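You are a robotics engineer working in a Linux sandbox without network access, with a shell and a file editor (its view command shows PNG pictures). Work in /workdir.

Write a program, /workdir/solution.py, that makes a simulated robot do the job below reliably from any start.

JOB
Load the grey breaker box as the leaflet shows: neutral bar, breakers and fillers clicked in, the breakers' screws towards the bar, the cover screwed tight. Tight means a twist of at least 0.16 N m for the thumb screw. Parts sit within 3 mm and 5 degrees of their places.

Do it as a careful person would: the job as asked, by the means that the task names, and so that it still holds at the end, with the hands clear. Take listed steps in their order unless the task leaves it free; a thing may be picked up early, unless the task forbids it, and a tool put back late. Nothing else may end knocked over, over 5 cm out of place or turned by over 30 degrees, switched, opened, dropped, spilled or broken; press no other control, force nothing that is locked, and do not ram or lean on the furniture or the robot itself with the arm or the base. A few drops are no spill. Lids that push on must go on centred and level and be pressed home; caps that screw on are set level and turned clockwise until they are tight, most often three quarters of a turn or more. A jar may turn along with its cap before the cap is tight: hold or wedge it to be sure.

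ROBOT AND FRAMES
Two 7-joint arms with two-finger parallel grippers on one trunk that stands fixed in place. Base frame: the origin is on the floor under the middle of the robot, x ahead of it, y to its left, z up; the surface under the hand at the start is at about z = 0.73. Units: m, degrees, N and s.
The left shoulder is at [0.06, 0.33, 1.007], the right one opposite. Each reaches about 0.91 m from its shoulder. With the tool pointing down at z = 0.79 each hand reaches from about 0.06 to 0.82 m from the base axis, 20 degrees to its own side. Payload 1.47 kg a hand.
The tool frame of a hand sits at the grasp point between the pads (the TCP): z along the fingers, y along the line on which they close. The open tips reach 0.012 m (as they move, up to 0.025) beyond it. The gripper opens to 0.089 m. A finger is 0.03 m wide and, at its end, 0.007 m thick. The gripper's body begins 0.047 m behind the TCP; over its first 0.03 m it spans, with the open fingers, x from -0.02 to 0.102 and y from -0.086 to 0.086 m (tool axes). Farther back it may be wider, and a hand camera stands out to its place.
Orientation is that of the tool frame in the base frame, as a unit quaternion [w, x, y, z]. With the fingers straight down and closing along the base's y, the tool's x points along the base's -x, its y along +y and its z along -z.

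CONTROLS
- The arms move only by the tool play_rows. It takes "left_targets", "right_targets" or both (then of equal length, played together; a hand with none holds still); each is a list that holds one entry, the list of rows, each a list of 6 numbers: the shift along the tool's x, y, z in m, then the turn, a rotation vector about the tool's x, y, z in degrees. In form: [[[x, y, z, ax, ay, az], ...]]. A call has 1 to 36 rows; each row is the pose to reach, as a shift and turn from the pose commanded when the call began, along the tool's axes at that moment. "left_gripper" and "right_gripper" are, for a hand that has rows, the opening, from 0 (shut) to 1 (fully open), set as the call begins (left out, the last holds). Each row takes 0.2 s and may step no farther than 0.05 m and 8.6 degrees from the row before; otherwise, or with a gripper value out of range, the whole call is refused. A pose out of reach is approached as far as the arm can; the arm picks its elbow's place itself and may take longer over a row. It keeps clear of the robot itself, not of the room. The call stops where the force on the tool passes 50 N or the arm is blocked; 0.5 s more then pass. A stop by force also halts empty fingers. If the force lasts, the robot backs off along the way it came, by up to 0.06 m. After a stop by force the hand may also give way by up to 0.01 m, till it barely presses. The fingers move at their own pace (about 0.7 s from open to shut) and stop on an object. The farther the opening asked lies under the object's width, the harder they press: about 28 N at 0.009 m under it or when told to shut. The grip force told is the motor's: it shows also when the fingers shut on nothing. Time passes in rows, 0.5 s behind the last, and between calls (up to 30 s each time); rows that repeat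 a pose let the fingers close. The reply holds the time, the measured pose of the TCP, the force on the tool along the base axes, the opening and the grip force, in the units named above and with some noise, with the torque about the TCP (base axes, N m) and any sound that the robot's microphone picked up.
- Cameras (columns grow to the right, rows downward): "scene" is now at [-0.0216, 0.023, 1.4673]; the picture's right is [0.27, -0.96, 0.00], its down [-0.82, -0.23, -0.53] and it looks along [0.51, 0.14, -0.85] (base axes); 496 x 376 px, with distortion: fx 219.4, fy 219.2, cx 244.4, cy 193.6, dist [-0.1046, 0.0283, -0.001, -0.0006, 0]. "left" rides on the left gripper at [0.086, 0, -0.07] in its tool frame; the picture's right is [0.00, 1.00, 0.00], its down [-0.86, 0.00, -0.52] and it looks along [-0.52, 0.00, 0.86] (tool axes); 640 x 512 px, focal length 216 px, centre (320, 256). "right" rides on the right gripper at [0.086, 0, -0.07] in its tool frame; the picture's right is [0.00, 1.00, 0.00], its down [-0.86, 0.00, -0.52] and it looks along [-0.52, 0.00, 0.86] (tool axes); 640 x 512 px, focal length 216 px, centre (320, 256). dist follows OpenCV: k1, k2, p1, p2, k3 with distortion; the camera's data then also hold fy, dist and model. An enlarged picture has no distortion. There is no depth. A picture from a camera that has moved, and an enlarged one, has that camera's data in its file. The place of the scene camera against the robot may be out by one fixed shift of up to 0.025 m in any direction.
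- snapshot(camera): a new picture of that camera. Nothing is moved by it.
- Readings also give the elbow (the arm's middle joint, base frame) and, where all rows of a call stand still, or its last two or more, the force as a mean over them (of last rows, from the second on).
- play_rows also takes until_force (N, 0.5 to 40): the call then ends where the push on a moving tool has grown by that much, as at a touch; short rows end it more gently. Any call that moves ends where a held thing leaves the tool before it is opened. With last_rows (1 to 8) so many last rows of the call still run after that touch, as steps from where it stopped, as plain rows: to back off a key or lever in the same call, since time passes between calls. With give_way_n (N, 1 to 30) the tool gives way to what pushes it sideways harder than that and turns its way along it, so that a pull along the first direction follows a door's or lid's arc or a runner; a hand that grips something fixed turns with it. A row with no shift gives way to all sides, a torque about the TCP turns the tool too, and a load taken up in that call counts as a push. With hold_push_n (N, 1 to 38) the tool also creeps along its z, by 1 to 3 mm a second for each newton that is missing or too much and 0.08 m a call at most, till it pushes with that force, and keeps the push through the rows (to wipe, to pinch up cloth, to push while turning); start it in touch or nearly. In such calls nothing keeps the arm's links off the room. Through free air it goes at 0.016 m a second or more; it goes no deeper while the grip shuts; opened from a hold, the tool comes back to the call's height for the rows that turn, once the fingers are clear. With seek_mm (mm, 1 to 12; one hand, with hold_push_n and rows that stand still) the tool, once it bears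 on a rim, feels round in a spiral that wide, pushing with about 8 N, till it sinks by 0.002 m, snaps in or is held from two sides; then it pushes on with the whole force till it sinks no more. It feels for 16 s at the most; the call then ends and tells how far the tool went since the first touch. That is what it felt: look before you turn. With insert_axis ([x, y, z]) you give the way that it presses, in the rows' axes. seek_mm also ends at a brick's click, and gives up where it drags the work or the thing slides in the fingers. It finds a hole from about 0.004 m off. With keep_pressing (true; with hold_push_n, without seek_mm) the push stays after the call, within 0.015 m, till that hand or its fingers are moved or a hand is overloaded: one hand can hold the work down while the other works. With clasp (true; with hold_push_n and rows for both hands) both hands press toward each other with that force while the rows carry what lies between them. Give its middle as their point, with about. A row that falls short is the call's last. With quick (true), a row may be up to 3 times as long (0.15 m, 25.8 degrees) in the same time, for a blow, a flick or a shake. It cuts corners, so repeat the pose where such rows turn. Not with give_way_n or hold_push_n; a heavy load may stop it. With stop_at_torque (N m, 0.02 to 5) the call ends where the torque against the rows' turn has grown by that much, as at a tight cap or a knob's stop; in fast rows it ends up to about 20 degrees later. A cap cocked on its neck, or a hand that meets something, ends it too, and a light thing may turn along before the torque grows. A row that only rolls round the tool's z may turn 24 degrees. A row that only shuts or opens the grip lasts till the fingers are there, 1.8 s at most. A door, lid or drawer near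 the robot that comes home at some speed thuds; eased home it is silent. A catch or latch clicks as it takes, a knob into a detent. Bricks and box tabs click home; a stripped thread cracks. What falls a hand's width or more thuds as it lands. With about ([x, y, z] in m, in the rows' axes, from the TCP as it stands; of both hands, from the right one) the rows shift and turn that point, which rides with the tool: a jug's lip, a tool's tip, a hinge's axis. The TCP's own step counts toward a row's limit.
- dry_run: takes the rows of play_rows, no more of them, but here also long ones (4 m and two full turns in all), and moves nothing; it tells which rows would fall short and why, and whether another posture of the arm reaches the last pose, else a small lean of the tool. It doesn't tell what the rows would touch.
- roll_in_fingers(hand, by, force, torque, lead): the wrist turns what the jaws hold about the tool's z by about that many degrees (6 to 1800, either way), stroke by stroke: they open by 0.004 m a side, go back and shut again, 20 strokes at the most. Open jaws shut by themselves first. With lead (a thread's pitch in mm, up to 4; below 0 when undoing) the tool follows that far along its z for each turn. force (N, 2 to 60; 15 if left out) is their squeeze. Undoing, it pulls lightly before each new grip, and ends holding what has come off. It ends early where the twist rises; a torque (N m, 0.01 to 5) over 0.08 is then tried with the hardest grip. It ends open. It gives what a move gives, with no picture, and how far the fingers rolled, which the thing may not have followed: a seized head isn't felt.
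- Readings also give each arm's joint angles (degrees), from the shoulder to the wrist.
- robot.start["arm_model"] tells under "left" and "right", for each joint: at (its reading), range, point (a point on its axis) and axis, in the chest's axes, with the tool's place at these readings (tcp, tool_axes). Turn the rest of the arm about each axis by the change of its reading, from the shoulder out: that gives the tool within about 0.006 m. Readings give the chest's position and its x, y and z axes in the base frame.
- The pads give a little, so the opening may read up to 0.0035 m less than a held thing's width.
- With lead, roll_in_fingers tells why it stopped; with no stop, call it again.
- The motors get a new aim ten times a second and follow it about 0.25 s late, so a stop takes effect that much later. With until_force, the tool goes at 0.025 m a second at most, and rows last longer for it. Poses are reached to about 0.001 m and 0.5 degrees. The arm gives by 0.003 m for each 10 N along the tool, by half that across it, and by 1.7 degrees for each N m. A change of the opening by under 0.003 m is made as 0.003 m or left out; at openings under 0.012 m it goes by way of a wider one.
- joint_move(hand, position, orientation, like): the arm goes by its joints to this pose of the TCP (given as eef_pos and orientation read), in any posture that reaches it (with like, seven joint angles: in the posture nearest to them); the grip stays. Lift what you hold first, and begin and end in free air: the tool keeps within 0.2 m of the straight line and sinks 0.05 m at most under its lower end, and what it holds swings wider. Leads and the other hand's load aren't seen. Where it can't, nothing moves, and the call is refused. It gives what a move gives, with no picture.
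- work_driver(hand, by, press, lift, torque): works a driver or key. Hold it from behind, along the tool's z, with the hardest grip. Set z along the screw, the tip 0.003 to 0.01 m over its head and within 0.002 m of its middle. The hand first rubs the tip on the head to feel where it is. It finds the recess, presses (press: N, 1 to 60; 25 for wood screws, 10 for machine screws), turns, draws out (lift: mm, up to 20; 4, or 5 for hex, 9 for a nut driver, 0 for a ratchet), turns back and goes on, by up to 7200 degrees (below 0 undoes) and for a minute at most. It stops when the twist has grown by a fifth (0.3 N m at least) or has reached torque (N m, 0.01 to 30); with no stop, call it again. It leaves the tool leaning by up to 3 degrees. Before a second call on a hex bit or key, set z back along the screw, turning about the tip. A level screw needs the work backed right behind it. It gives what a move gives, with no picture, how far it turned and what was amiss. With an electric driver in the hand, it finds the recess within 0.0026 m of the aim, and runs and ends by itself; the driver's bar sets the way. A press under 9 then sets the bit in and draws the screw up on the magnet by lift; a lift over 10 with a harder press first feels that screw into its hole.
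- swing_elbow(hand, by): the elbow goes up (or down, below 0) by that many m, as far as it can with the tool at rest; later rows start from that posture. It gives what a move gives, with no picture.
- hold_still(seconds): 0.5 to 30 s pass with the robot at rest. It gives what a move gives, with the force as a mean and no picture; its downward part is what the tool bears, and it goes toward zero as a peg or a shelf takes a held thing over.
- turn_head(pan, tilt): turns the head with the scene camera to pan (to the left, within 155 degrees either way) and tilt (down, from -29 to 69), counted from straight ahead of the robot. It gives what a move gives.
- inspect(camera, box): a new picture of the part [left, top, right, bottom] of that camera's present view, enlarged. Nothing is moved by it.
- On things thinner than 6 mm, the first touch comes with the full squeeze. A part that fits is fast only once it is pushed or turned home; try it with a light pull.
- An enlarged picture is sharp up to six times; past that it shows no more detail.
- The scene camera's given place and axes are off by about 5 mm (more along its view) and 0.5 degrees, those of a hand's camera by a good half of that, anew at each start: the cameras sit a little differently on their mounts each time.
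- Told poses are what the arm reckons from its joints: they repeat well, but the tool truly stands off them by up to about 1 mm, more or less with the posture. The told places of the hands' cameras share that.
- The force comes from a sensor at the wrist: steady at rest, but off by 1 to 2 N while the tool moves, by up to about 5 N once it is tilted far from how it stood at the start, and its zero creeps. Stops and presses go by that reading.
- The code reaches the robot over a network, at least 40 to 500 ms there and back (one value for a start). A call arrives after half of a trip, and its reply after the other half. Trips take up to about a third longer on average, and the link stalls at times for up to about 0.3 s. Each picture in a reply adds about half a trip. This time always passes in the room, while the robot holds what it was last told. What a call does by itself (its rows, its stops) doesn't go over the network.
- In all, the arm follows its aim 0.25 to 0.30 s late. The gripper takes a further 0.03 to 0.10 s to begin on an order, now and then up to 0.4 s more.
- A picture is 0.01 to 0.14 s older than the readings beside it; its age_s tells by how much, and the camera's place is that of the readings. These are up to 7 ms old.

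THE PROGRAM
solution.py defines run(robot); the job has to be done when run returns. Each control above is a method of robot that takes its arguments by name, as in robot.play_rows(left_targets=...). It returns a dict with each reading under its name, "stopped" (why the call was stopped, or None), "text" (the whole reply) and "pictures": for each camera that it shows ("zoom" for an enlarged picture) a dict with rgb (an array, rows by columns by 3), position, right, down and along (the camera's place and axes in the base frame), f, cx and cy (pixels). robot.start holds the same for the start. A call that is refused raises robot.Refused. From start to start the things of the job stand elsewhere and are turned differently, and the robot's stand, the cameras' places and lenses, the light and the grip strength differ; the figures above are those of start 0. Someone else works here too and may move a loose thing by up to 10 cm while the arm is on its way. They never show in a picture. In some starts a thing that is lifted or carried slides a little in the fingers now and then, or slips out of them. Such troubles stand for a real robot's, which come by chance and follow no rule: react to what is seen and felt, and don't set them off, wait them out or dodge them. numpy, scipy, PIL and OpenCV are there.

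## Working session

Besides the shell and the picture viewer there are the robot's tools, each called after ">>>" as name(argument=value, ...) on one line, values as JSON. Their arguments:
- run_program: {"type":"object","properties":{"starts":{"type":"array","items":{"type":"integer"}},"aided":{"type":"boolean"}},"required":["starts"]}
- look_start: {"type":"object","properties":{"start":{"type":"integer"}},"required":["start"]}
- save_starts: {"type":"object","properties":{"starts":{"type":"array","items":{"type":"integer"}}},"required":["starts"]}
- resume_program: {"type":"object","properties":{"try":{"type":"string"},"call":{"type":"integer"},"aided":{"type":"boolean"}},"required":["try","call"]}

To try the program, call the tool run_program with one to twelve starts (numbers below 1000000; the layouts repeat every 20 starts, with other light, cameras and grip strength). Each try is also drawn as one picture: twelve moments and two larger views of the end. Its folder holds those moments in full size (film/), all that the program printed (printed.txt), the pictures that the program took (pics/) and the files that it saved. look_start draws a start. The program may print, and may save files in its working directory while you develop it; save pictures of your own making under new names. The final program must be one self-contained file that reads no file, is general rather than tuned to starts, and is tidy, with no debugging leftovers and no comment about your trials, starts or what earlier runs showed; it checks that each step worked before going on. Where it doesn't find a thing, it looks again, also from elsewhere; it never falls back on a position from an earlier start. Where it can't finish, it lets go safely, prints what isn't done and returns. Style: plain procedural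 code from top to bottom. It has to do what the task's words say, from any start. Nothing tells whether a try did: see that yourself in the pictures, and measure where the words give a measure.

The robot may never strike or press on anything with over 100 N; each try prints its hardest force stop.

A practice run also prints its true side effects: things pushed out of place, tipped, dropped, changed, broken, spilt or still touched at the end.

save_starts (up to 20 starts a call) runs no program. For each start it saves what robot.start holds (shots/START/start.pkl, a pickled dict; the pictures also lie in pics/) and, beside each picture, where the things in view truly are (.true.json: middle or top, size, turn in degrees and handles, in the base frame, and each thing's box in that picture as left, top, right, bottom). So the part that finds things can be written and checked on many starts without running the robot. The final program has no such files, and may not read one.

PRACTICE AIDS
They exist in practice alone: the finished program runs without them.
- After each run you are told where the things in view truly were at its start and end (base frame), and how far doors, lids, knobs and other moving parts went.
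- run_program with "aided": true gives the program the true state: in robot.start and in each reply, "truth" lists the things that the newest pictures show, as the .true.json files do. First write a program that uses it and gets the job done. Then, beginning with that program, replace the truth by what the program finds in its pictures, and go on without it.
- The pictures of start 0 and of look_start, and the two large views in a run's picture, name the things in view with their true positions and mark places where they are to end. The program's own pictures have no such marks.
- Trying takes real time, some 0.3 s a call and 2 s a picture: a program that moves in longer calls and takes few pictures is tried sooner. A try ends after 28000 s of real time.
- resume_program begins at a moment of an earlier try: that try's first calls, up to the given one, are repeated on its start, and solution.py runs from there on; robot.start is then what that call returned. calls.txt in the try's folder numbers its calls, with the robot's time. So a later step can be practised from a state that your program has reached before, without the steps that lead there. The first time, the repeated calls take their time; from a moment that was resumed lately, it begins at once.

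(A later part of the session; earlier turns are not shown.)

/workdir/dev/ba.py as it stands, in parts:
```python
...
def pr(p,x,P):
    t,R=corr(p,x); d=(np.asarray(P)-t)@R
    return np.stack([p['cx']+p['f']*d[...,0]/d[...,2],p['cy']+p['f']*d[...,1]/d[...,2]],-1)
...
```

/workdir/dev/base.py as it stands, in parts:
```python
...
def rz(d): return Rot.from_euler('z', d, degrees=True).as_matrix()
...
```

>>> run_program(starts=[15])

```text
start 15: the program ran to its end; ended at 207 s after 170 calls; force stops 0; side effects: none; picture: runs/007_start15/film.png
truly, at the start (base frame, m): breaker housing middle [0.48, 0.035, 0.773], turned -90.0 degrees; breaker cover middle [0.48, 0.395, 0.77], turned -90.0 degrees; neutral bar middle [0.261, 0.402, 0.747], turned -82.0 degrees; double breaker middle [0.337, 0.349, 0.767], turned 8.0 degrees; twenty amp breaker middle [0.305, 0.07, 0.778], turned -90.0 degrees; fifteen amp breaker middle [0.327, 0.193, 0.754], turned -73.0 degrees; twenty amp breaker middle [0.3, 0.008, 0.754], turned 92.0 degrees; twenty amp breaker middle [0.305, 0.25, 0.778], turned -90.0 degrees; fifteen amp breaker middle [0.244, -0.178, 0.754], turned 75.0 degrees; fifteen amp breaker middle [0.305, 0.13, 0.778], turned -90.0 degrees; filler plate middle [0.368, -0.217, 0.755], turned 0.0 degrees; filler plate middle [0.297, -0.214, 0.755], turned 6.0 degrees; thumb screw middle [0.459, -0.194, 0.761], turned -90.0 degrees; thumb screw middle [0.511, -0.194, 0.761], turned -90.0 degrees; thumb screw middle [0.459, -0.246, 0.761], turned -90.0 degrees; thumb screw middle [0.511, -0.246, 0.761], turned -90.0 degrees
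truly, at the end (base frame, m): breaker housing middle [0.48, 0.035, 0.773], turned -90.0 degrees; breaker cover middle [0.48, 0.395, 0.77], turned -90.0 degrees; neutral bar middle [0.261, 0.402, 0.747], turned -82.0 degrees; double breaker middle [0.337, 0.349, 0.767], turned 8.0 degrees; twenty amp breaker middle [0.305, 0.07, 0.778], turned -90.0 degrees; fifteen amp breaker middle [0.327, 0.193, 0.754], turned -73.0 degrees; twenty amp breaker middle [0.3, 0.008, 0.754], turned 92.0 degrees; twenty amp breaker middle [0.305, 0.25, 0.778], turned -90.0 degrees; fifteen amp breaker middle [0.244, -0.178, 0.754], turned 75.0 degrees; fifteen amp breaker middle [0.305, 0.13, 0.778], turned -90.0 degrees; filler plate middle [0.368, -0.217, 0.755], turned 0.0 degrees; filler plate middle [0.297, -0.214, 0.755], turned 6.0 degrees; thumb screw middle [0.459, -0.194, 0.761], turned -90.0 degrees; thumb screw middle [0.511, -0.194, 0.761], turned -90.0 degrees; thumb screw middle [0.459, -0.246, 0.761], turned -90.0 degrees; panel kit board middle [0.405, 0.14, 0.746], turned -90.0 degrees
clock: 127.5
left_eef_pos: [0.4003, 0.45, 1.05]
left_orientation: [-0.001, 0.002, 1.0, 0.0]
left_contact_force: [-0.1, 0.0, 0.0]
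left_mean force: [0.03, -0.11, 0.19]
left_wrist_torque: [0.0, -0.02, 0.0]
left_grip_width: 0.0887
left_grasp_force: 0.0
left_joint angles: [-123.0, 48.4, 128.0, 122.9, -36.0, 91.6, -164.6]
left_elbow: [-0.0129, 0.5178, 1.2259]
right_eef_pos: [0.4202, -0.1398, 0.9709]
right_orientation: [0.542, -0.453, -0.455, -0.542]
right_contact_force: [-0.8, 0.5, -3.0]
right_mean force: [-0.67, 0.29, -3.15]
right_wrist_torque: [0.4, -0.01, -0.16]
right_grip_width: 0.0887
right_grasp_force: 0.0
right_joint angles: [89.1, -78.1, -98.9, 147.2, 32.9, 42.4, -125.5]
right_elbow: [0.107, -0.6192, 1.0592]
chest position: [-0.0, 0.0001, 1.0068]
chest axes: [[1.0, 0.0, 0.0], [0.0, 1.0, 0.0], [0.0, 0.0, 1.0]]
head pan, tilt: [12.8, 60.9]
0 1.0 0.0887 0.1
0 0.0 0.0 22.8
90 1.0 0.0887 0.0
90 0.6 0.0527 0.0
90 0.3 0.0267 0.1
90 0.0 0.0 22.6
135 1.0 0.0887 0.1
135 0.0 0.0 22.1
180 1.0 0.0887 0.0
180 0.0 0.0 22.8
270 1.0 0.0887 0.0
270 0.6 0.0527 0.1
270 0.3 0.0267 0.1
270 0.0 0.0 22.8
```

```bash
cd /workdir; cat > dev/show.py <<'EOF'
import sys,pickle
from PIL import Image, ImageDraw
L=pickle.load(open(sys.argv[1],'rb')); tags=sys.argv[2].split(','); cols=int(sys.argv[3]); sc=float(sys.argv[4])
sel=[(i,p) for i,p in enumerate(L) if p['tag'] in tags or str(i) in tags]
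w,h=int(640*sc),int(512*sc)
W=Image.new('RGB',(w*cols,h*((len(sel)+cols-1)//cols)))
for k,(i,p) in enumerate(sel):
    im=Image.fromarray(p['rgb']).resize((w,h),Image.LANCZOS); ImageDraw.Draw(im).text((3,3),f"{i} {p['tag']}",fill=(255,255,0)); W.paste(im,((k%cols)*w,(k//cols)*h))
W.save(sys.argv[5] if len(sys.argv)>5 else 'pics/m.png')
EOF
python3 dev/show.py runs/007_start15/log.pkl grip 4 0.75; python3 dev/show.py runs/007_start15/log.pkl bar,dbl,up,lie 5 0.6 pics/m2.png; python3 dev/ba.py runs/007_start15/log.pkl | grep med
```

```text
881 med 0.36180881482198984 x mm [-0.8391  2.1267  1.9428] deg [-0.1122  0.105  -0.0028] f 0.0
881 med 0.35781180546873453 x mm [-0.8428  1.9535  1.419 ] deg [-0.1424  0.1025  0.0044] f 0.002524561691934375
882 med 0.3550767147570817 x mm [-1.2209  1.6457  2.1777] deg [-0.0814  0.058   0.0274] f 0.0
882 med 0.3574354393254314 x mm [-1.2206  1.6003  2.0363] deg [-0.0898  0.0572  0.0291] f 0.000662394329374087
63 med 0.1189950831566522 x mm [  1.9064 -55.3216 186.7309] deg [-11.5992 -18.3117  31.4748] f 0.0
63 med 0.11943079778283641 x mm [  1.8075 -55.6925 188.4513] deg [-12.444  -21.6043  37.359 ] f -0.062108644716952086
63 med 0.11827625234295816 x mm [  1.9117 -55.3635 186.8524] deg [-11.5845 -18.6372  31.9671] f 0.0
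63 med 0.1226111770751425 x mm [  1.7981 -55.7563 188.6648] deg [-12.4875 -22.1052  38.1869] f -0.067381616755009
```

View /workdir/pics/m.png

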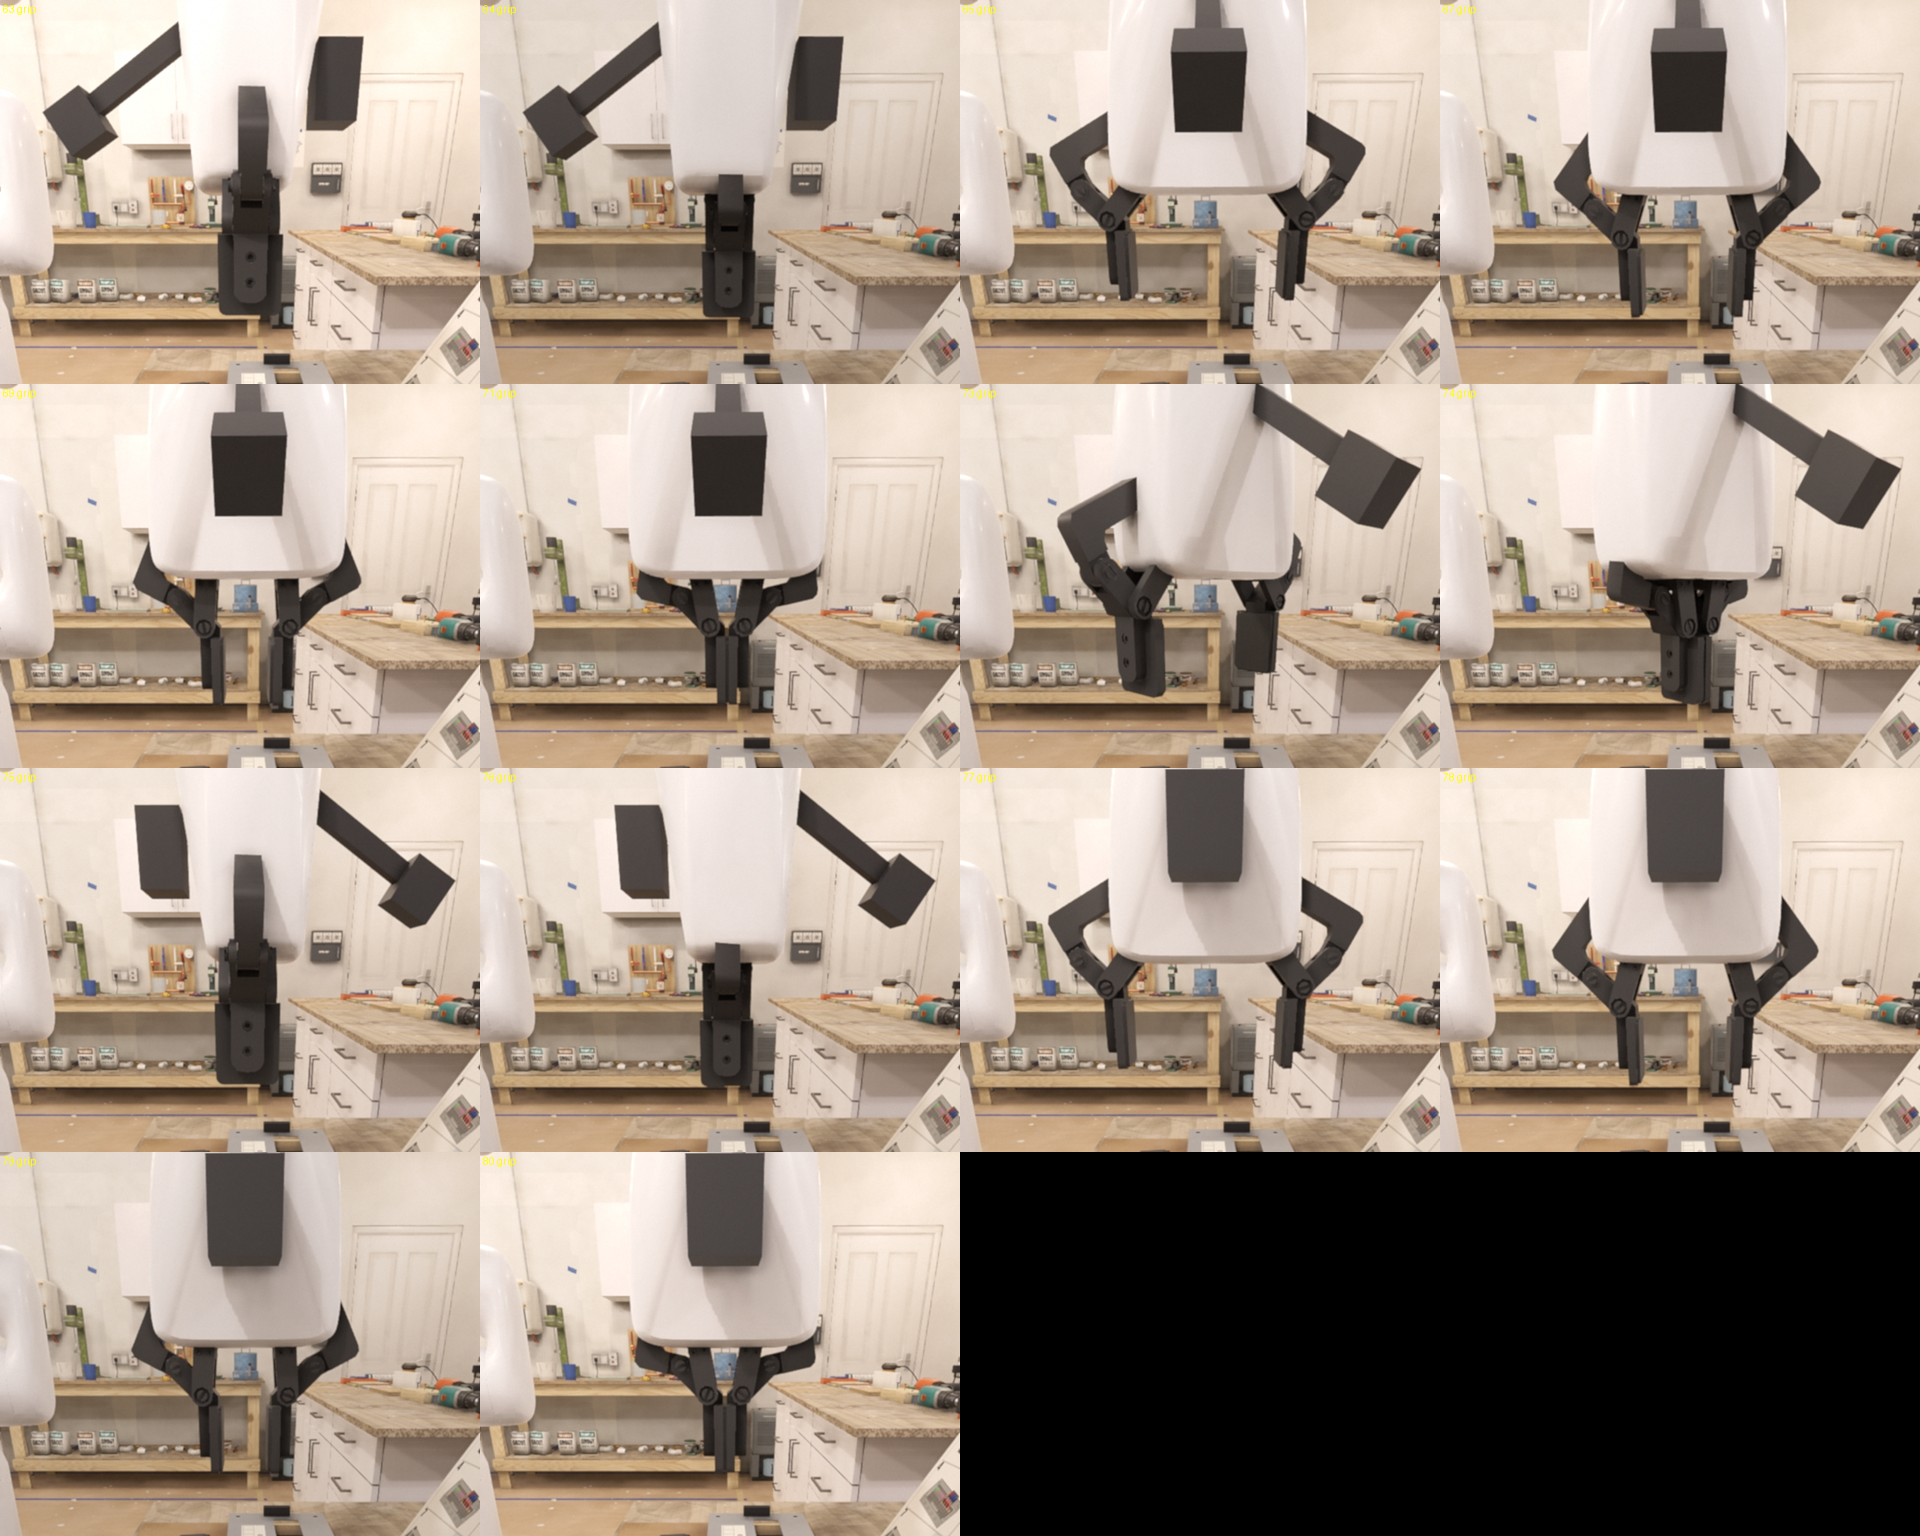

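View /workdir/pics/m2.png

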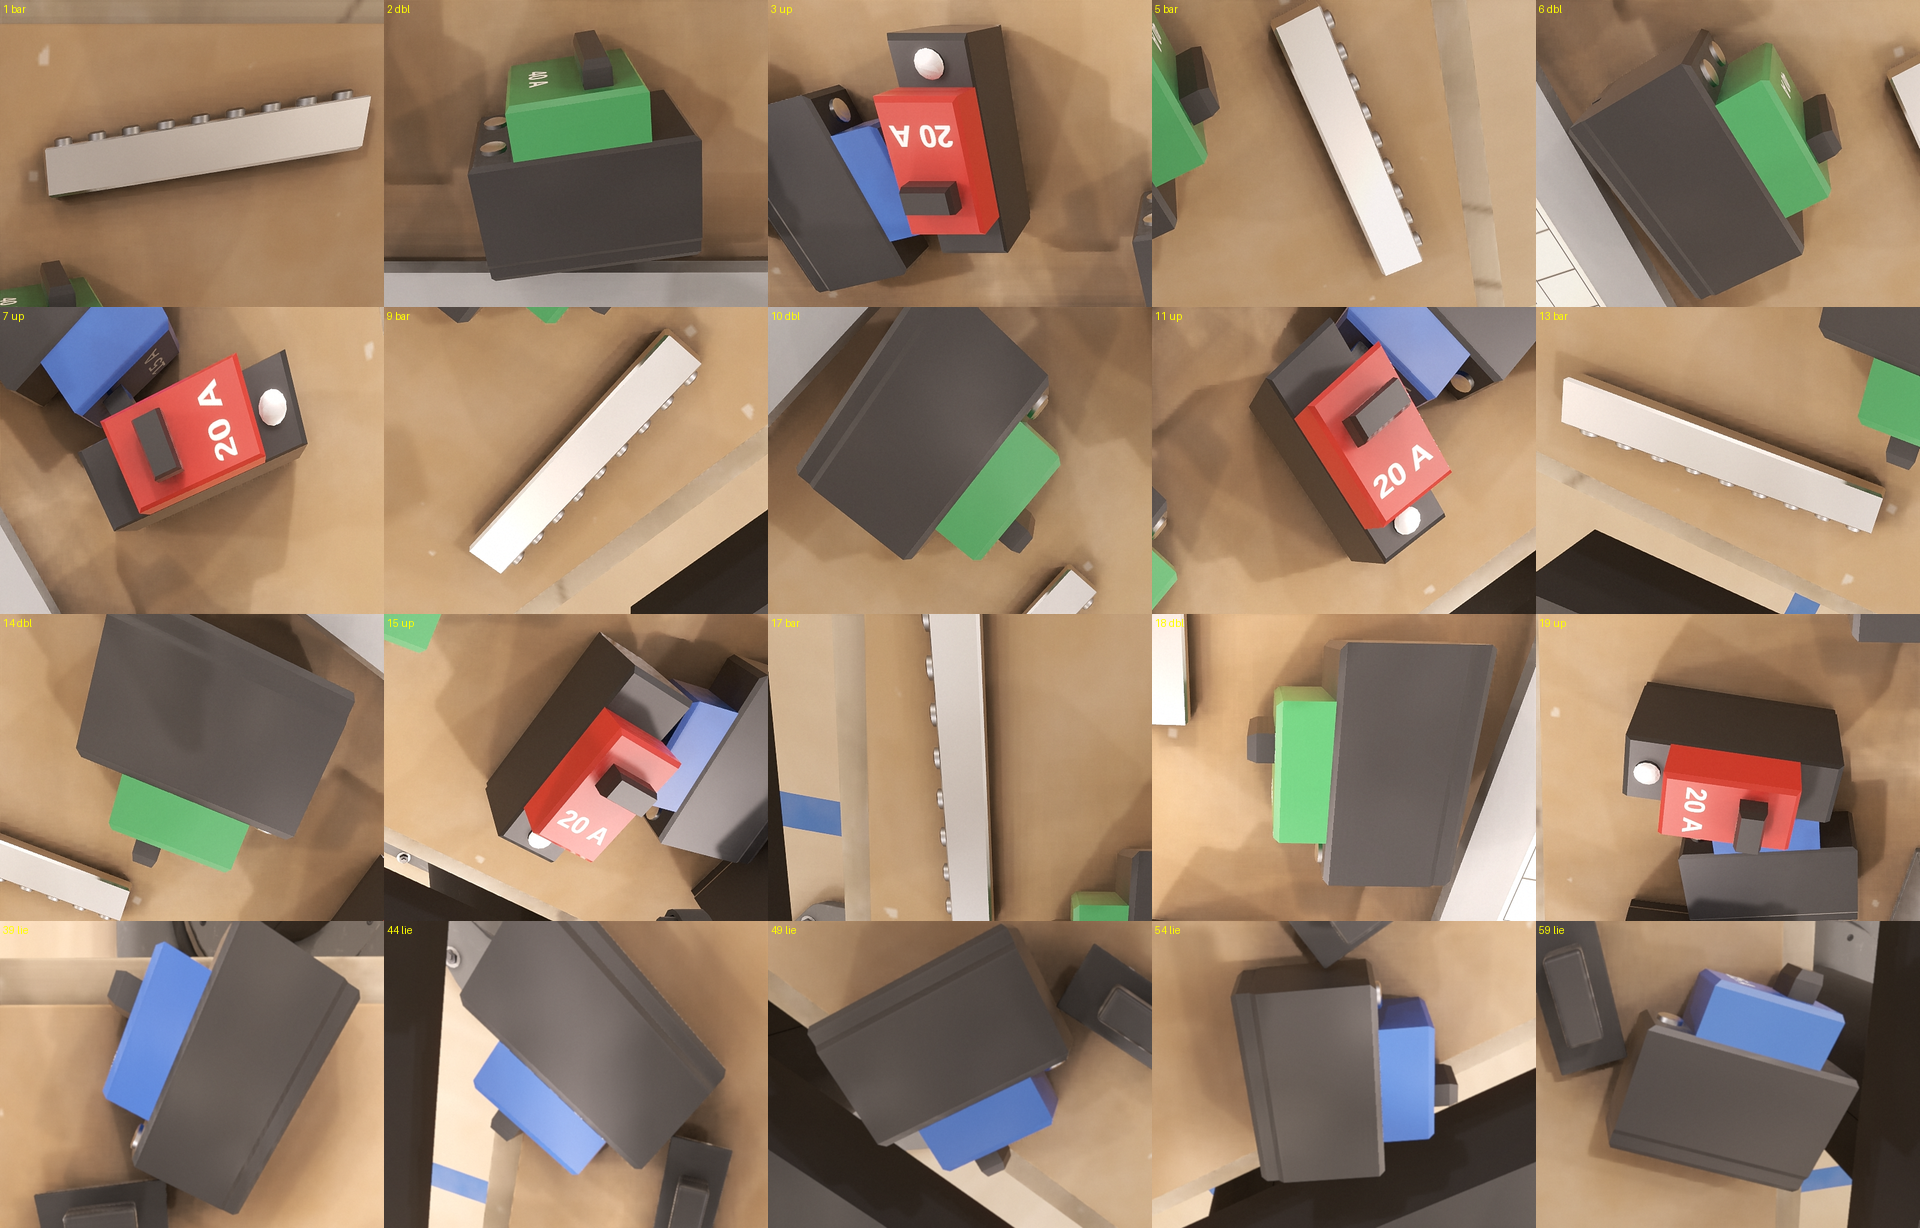

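```bash
cd /workdir; cat > dev/rect.py <<'EOF'
import sys; sys.path.insert(0,'/workdir/dev')
from ba import *
from PIL import Image, ImageDraw
CAL15={'left':np.r_[np.array([-1.3,1.66,2.1])/1000,np.radians([-0.09,0.075,0.015])],'right':np.r_[np.array([-1.54,2.27,3.67])/1000,np.radians([0.134,-0.242,0.064])]}
def rect(p,x,o,a,b,ra,rb,ppm=4,grid=10):
    A=np.arange(ra[0],ra[1],1/ppm); B=np.arange(rb[0],rb[1],1/ppm)
    P=np.asarray(o)+A[None,:,None]/1000*np.asarray(a)+B[:,None,None]/1000*np.asarray(b)
    uv=(pr(p,x,P)-0.5).astype(np.float32)
    im=cv2.remap(p['rgb'],uv[...,0],uv[...,1],cv2.INTER_CUBIC)
    im=(255*(im/255.)**0.7).astype(np.uint8)
    I=Image.fromarray(im); d=ImageDraw.Draw(I,'RGBA')
    for g in range(int(np.ceil(ra[0]/grid))*grid,int(ra[1]),grid):
        u=(g-ra[0])*ppm; d.line([u,0,u,I.height],fill=(0,255,255,70)); d.text((u+1,0),str(g),fill=(255,0,0))
    for g in range(int(np.ceil(rb[0]/grid))*grid,int(rb[1]),grid):
        u=(g-rb[0])*ppm; d.line([0,u,I.width,u],fill=(0,255,255,70)); d.text((0,u+1),str(g),fill=(255,0,0))
    return I
def tile(ims,cols,out='/workdir/pics/m.png'):
    w=max(i.width for i in ims);h=max(i.height for i in ims)
    W=Image.new('RGB',(w*cols,h*((len(ims)+cols-1)//cols)))
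    for k,i in enumerate(ims): W.paste(i,((k%cols)*w,(k//cols)*h))
    W.save(out)
EOF
python3 -c "
import sys; sys.path.insert(0,'dev')
from rect import *
L=pickle.load(open('runs/007_start15/log.pkl','rb'))
ims=[]
for i in (77,78,79,80):
    p=L[i]; t,R=p['left_pose']
    ims.append(rect(p,CAL15['right'],t+R[:,0]*-0.008,R[:,1],R[:,2],(-100,100),(-130,35),ppm=4.5))
for i in (63,76):
    p=L[i]; t,R=p['left_pose']
    ims.append(rect(p,CAL15['right'],t,R[:,0],R[:,2],(-80,120),(-130,35),ppm=4.5))
tile(ims,2)
"
```

```text
(no output)
```

View /workdir/pics/m.png

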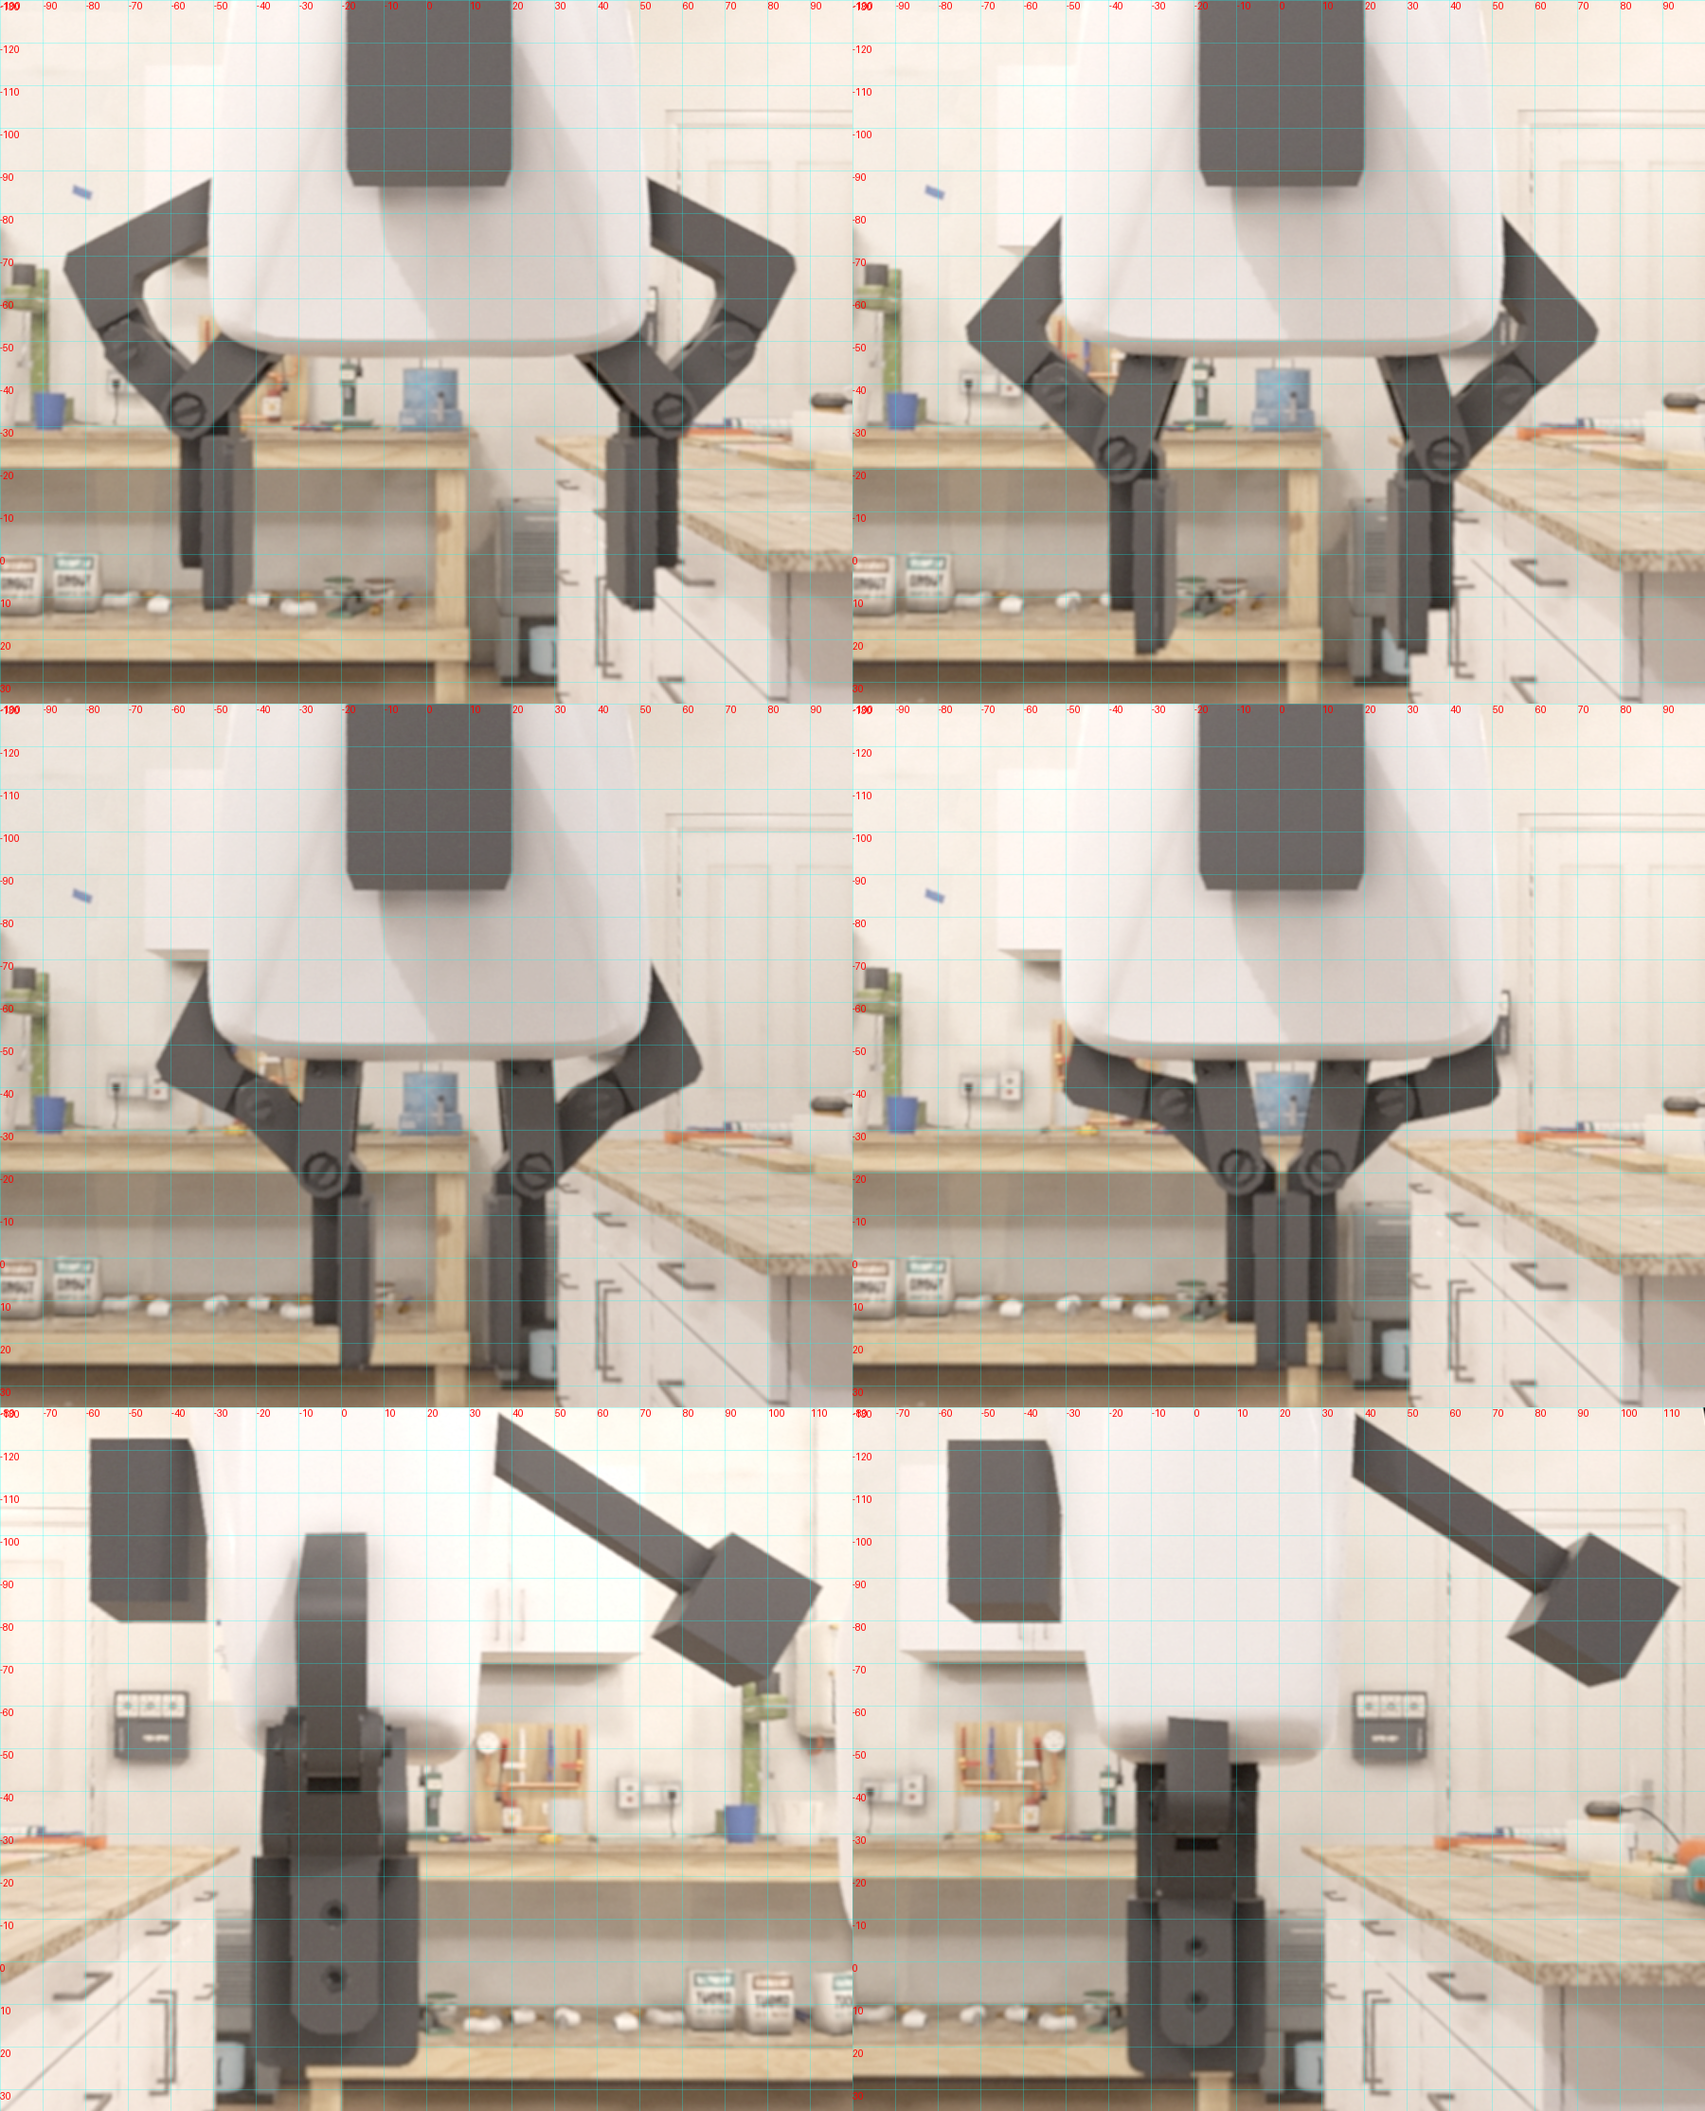

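```bash
cd /workdir; python3 -c "
import sys; sys.path.insert(0,'dev')
from rect import *
L=pickle.load(open('runs/006_start15/log.pkl','rb'))
for i,p in enumerate(L): print(i,p['tag'],p['hand'],p['position'])
ex=np.array([0,-1,0.]);ey=np.array([1.,0,0]);o=np.array([0.48,0.035,0.742])
ims=[]
for i,z in ((4,0.012),(5,0.012),(19,0.012),(20,0.012),(4,0.062),(20,0.062)):
    p=L[i]
    ims.append(rect(p,CAL15['left'],o+[0,0,z],ex,ey,(-30,165) if i in(4,19) else (-165,30),(-90,90),ppm=4))
tile(ims,2)
"
```

```text
0 cal left [0.4142 0.0347 1.011 ]
1 hz left [0.4142 0.0347 1.011 ]
2 hz left [0.4142 0.0347 1.011 ]
3 cal left [0.4869 0.0347 0.9893]
4 hz left [0.4869 0.0347 0.9893]
5 hz left [0.4869 0.0347 0.9893]
6 cal left [0.3548 0.0341 0.9853]
7 hz left [0.3548 0.0342 0.9853]
8 hz left [0.3548 0.0342 0.9853]
9 cal left [ 0.4428 -0.0284  1.04  ]
10 hz left [ 0.4429 -0.0284  1.04  ]
11 hz left [ 0.4428 -0.0284  1.04  ]
12 cal left [ 0.5162 -0.0282  1.0396]
13 hz left [ 0.5162 -0.0282  1.0396]
14 hz left [ 0.5162 -0.0282  1.0396]
15 cal left [0.5442 0.0348 1.0106]
16 hz left [0.5442 0.0348 1.0106]
17 hz left [0.5442 0.0348 1.0106]
18 cal left [0.4724 0.0353 0.9992]
19 hz left [0.4724 0.0353 0.9992]
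20 hz left [0.4724 0.0353 0.9992]
21 cal left [ 0.5933 -0.0391  1.0135]
22 hz left [ 0.5933 -0.0391  1.0135]
23 hz left [ 0.5933 -0.0391  1.0135]
24 cal left [ 0.3649 -0.0372  1.0148]
25 hz left [ 0.3649 -0.0372  1.0148]
26 hz left [ 0.3649 -0.0372  1.0148]
27 cal right [0.4148 0.0334 1.0139]
28 cal right [0.4869 0.0355 0.9891]
29 cal right [0.3551 0.0353 0.9863]
30 cal right [0.4438 0.098  1.0415]
31 cal right [0.5159 0.0976 1.0405]
32 cal right [0.545  0.0354 1.0113]
33 cal right [0.4719 0.034  1.0008]
34 cal right [0.3653 0.1075 1.0147]
35 cal right [0.5815 0.1083 1.0171]
```

View /workdir/pics/m.png

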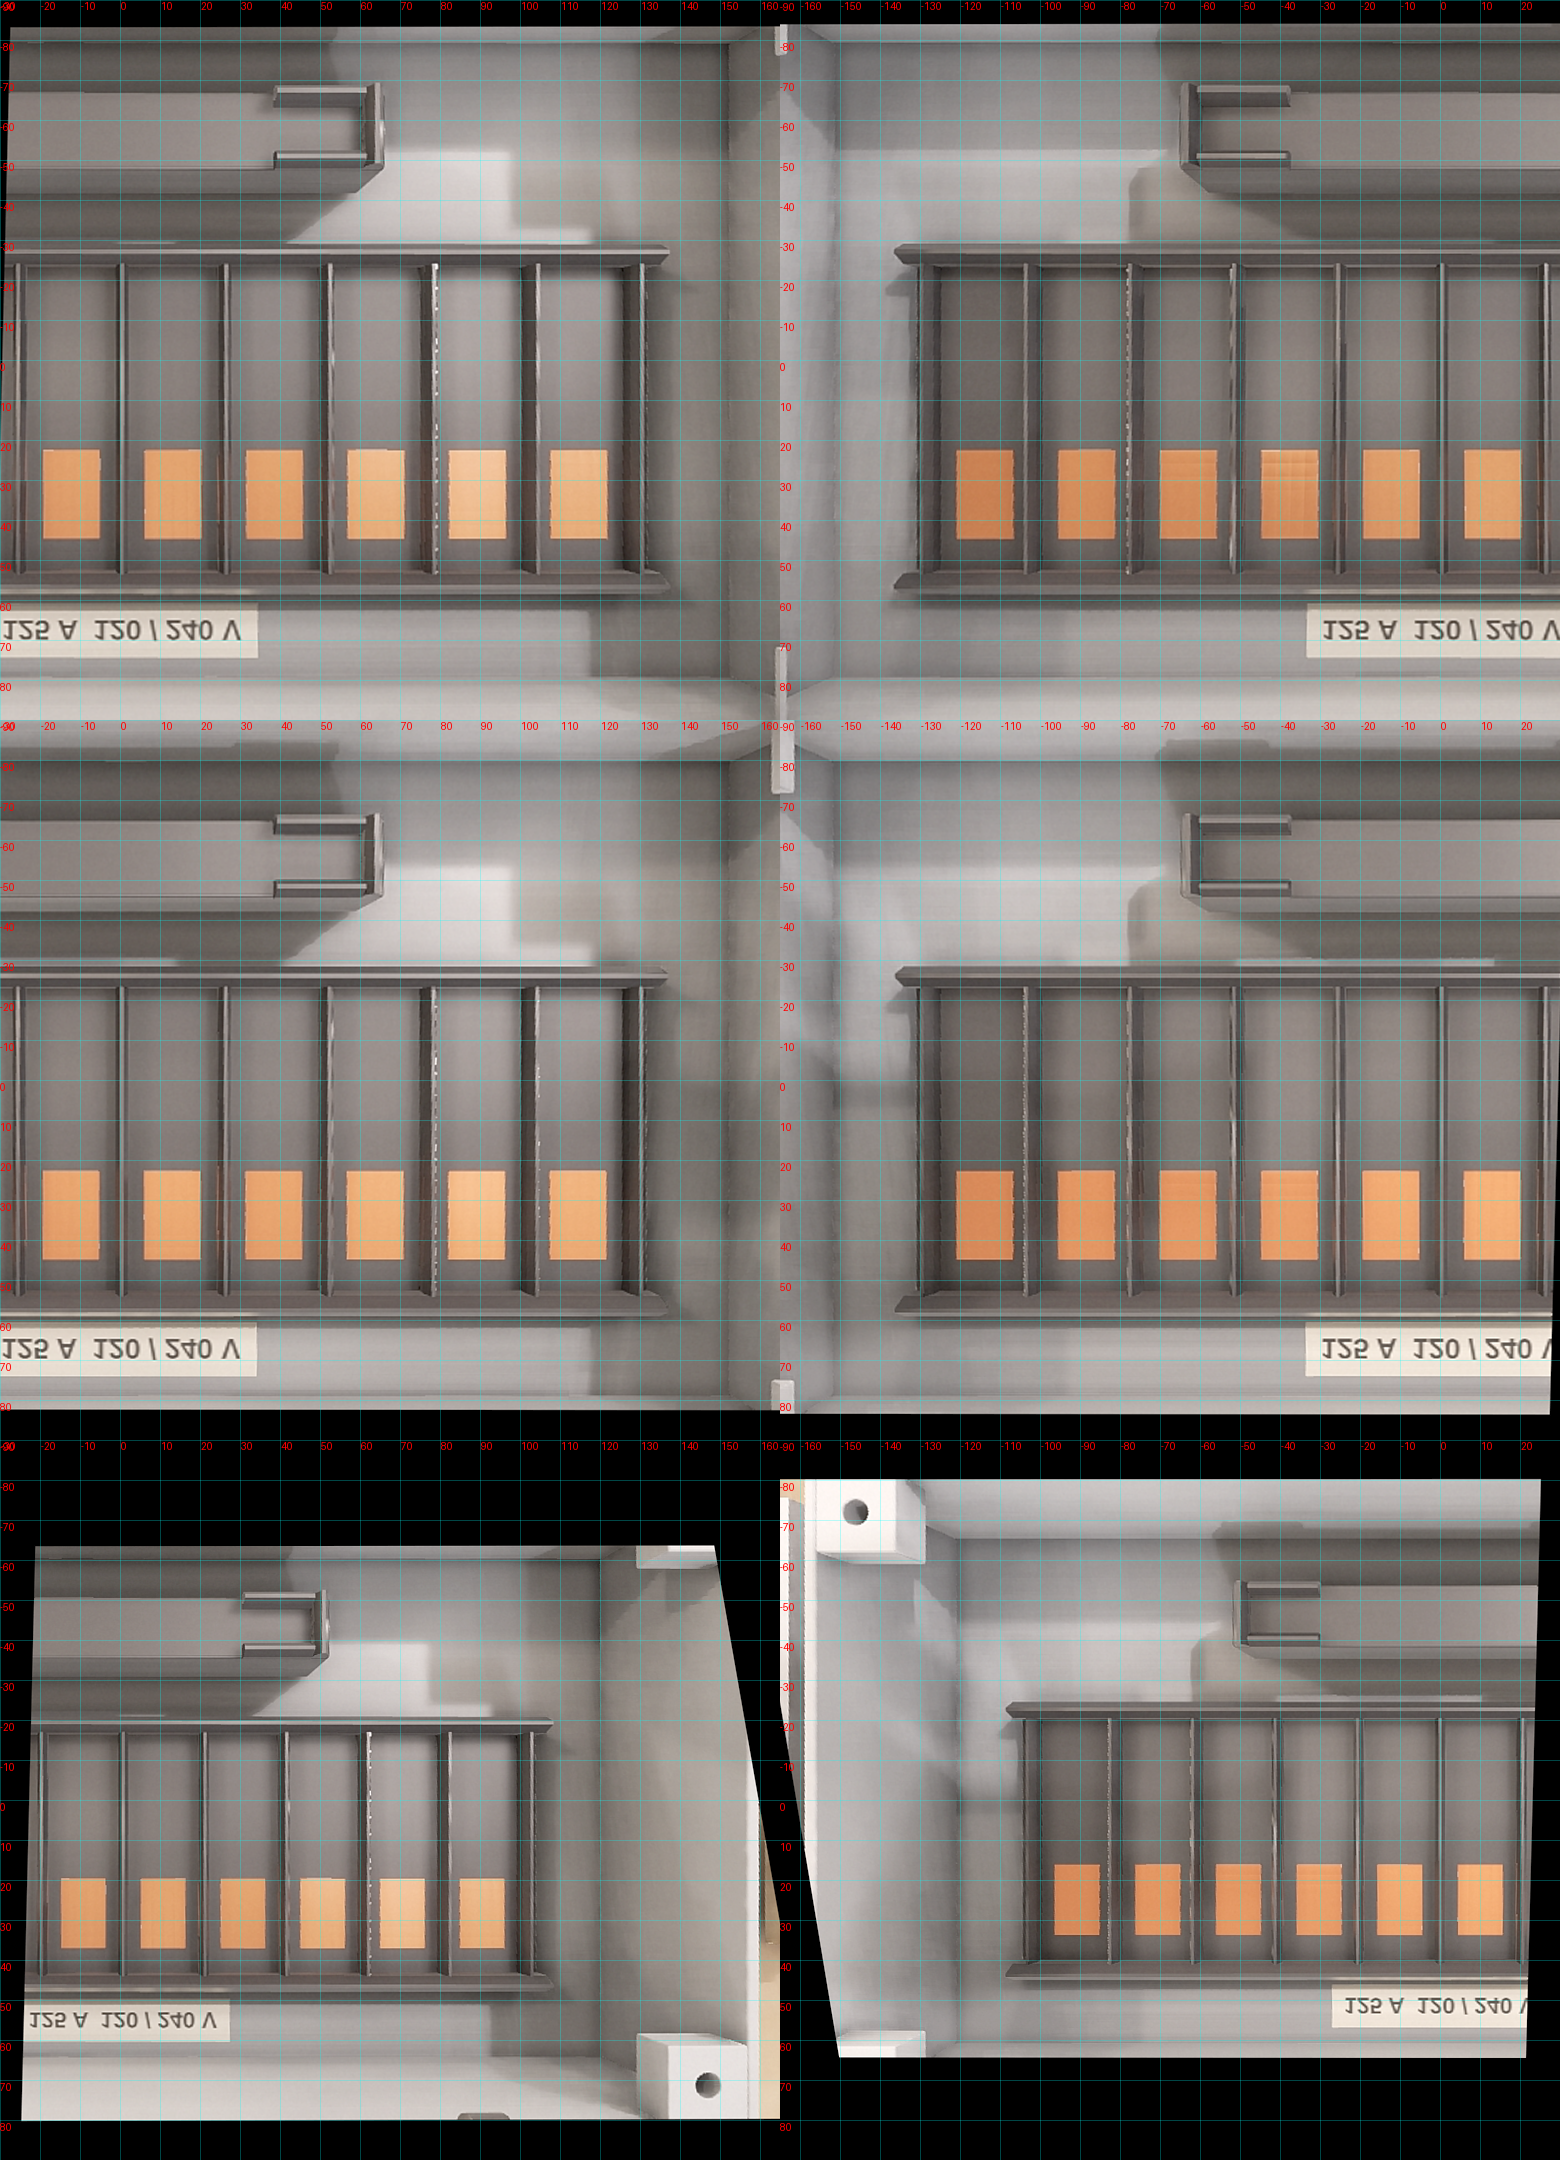

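```bash
cd /workdir; python3 -c "
import sys; sys.path.insert(0,'dev')
from rect import *
L=pickle.load(open('runs/007_start15/log.pkl','rb'))
print([(i,p['tag']) for i,p in enumerate(L)])
def ax(y): return rz(y)[:,0],rz(y)[:,1]
ims=[]
for i in (6,18): ims.append(rect(L[i],CAL15['left'],[0.337,0.349,0.792],*ax(8),(-45,45),(-45,45),ppm=7,grid=5))
for i in (54,): ims.append(rect(L[i],CAL15['right'],[0.244,-0.178,0.767],*ax(75),(-45,45),(-45,45),ppm=7,grid=5))
for i in (3,7,19): ims.append(rect(L[i],CAL15['left'],[0.305,0.25,0.808],*ax(-90),(-45,45),(-45,45),ppm=7,grid=5))
for i in (1,5,13): ims.append(rect(L[i],CAL15['left'],[0.261,0.402,0.752],*ax(-82),(-60,30),(-45,45),ppm=7,grid=5))
tile(ims,3)
"; python3 dev/show.py runs/007_start15/log.pkl fil,scr,cov 6 0.5 pics/m2.png
```

```text
[(0, 'cal'), (1, 'bar'), (2, 'dbl'), (3, 'up'), (4, 'cal'), (5, 'bar'), (6, 'dbl'), (7, 'up'), (8, 'cal'), (9, 'bar'), (10, 'dbl'), (11, 'up'), (12, 'cal'), (13, 'bar'), (14, 'dbl'), (15, 'up'), (16, 'cal'), (17, 'bar'), (18, 'dbl'), (19, 'up'), (20, 'cal'), (21, 'cov'), (22, 'cov'), (23, 'cal'), (24, 'cov'), (25, 'cov'), (26, 'cal'), (27, 'cov'), (28, 'cov'), (29, 'cal'), (30, 'cov'), (31, 'cov'), (32, 'cal'), (33, 'cov'), (34, 'cov'), (35, 'cal'), (36, 'cov'), (37, 'cov'), (38, 'cal'), (39, 'lie'), (40, 'fil'), (41, 'scr'), (42, 'fil'), (43, 'cal'), (44, 'lie'), (45, 'fil'), (46, 'scr'), (47, 'fil'), (48, 'cal'), (49, 'lie'), (50, 'fil'), (51, 'scr'), (52, 'fil'), (53, 'cal'), (54, 'lie'), (55, 'fil'), (56, 'scr'), (57, 'fil'), (58, 'cal'), (59, 'lie'), (60, 'fil'), (61, 'scr'), (62, 'fil'), (63, 'grip'), (64, 'grip'), (65, 'grip'), (66, 'own'), (67, 'grip'), (68, 'own'), (69, 'grip'), (70, 'own'), (71, 'grip'), (72, 'own'), (73, 'grip'), (74, 'grip'), (75, 'grip'), (76, 'grip'), (77, 'grip'),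 (78, 'grip'), (79, 'grip'), (80, 'grip')]
```

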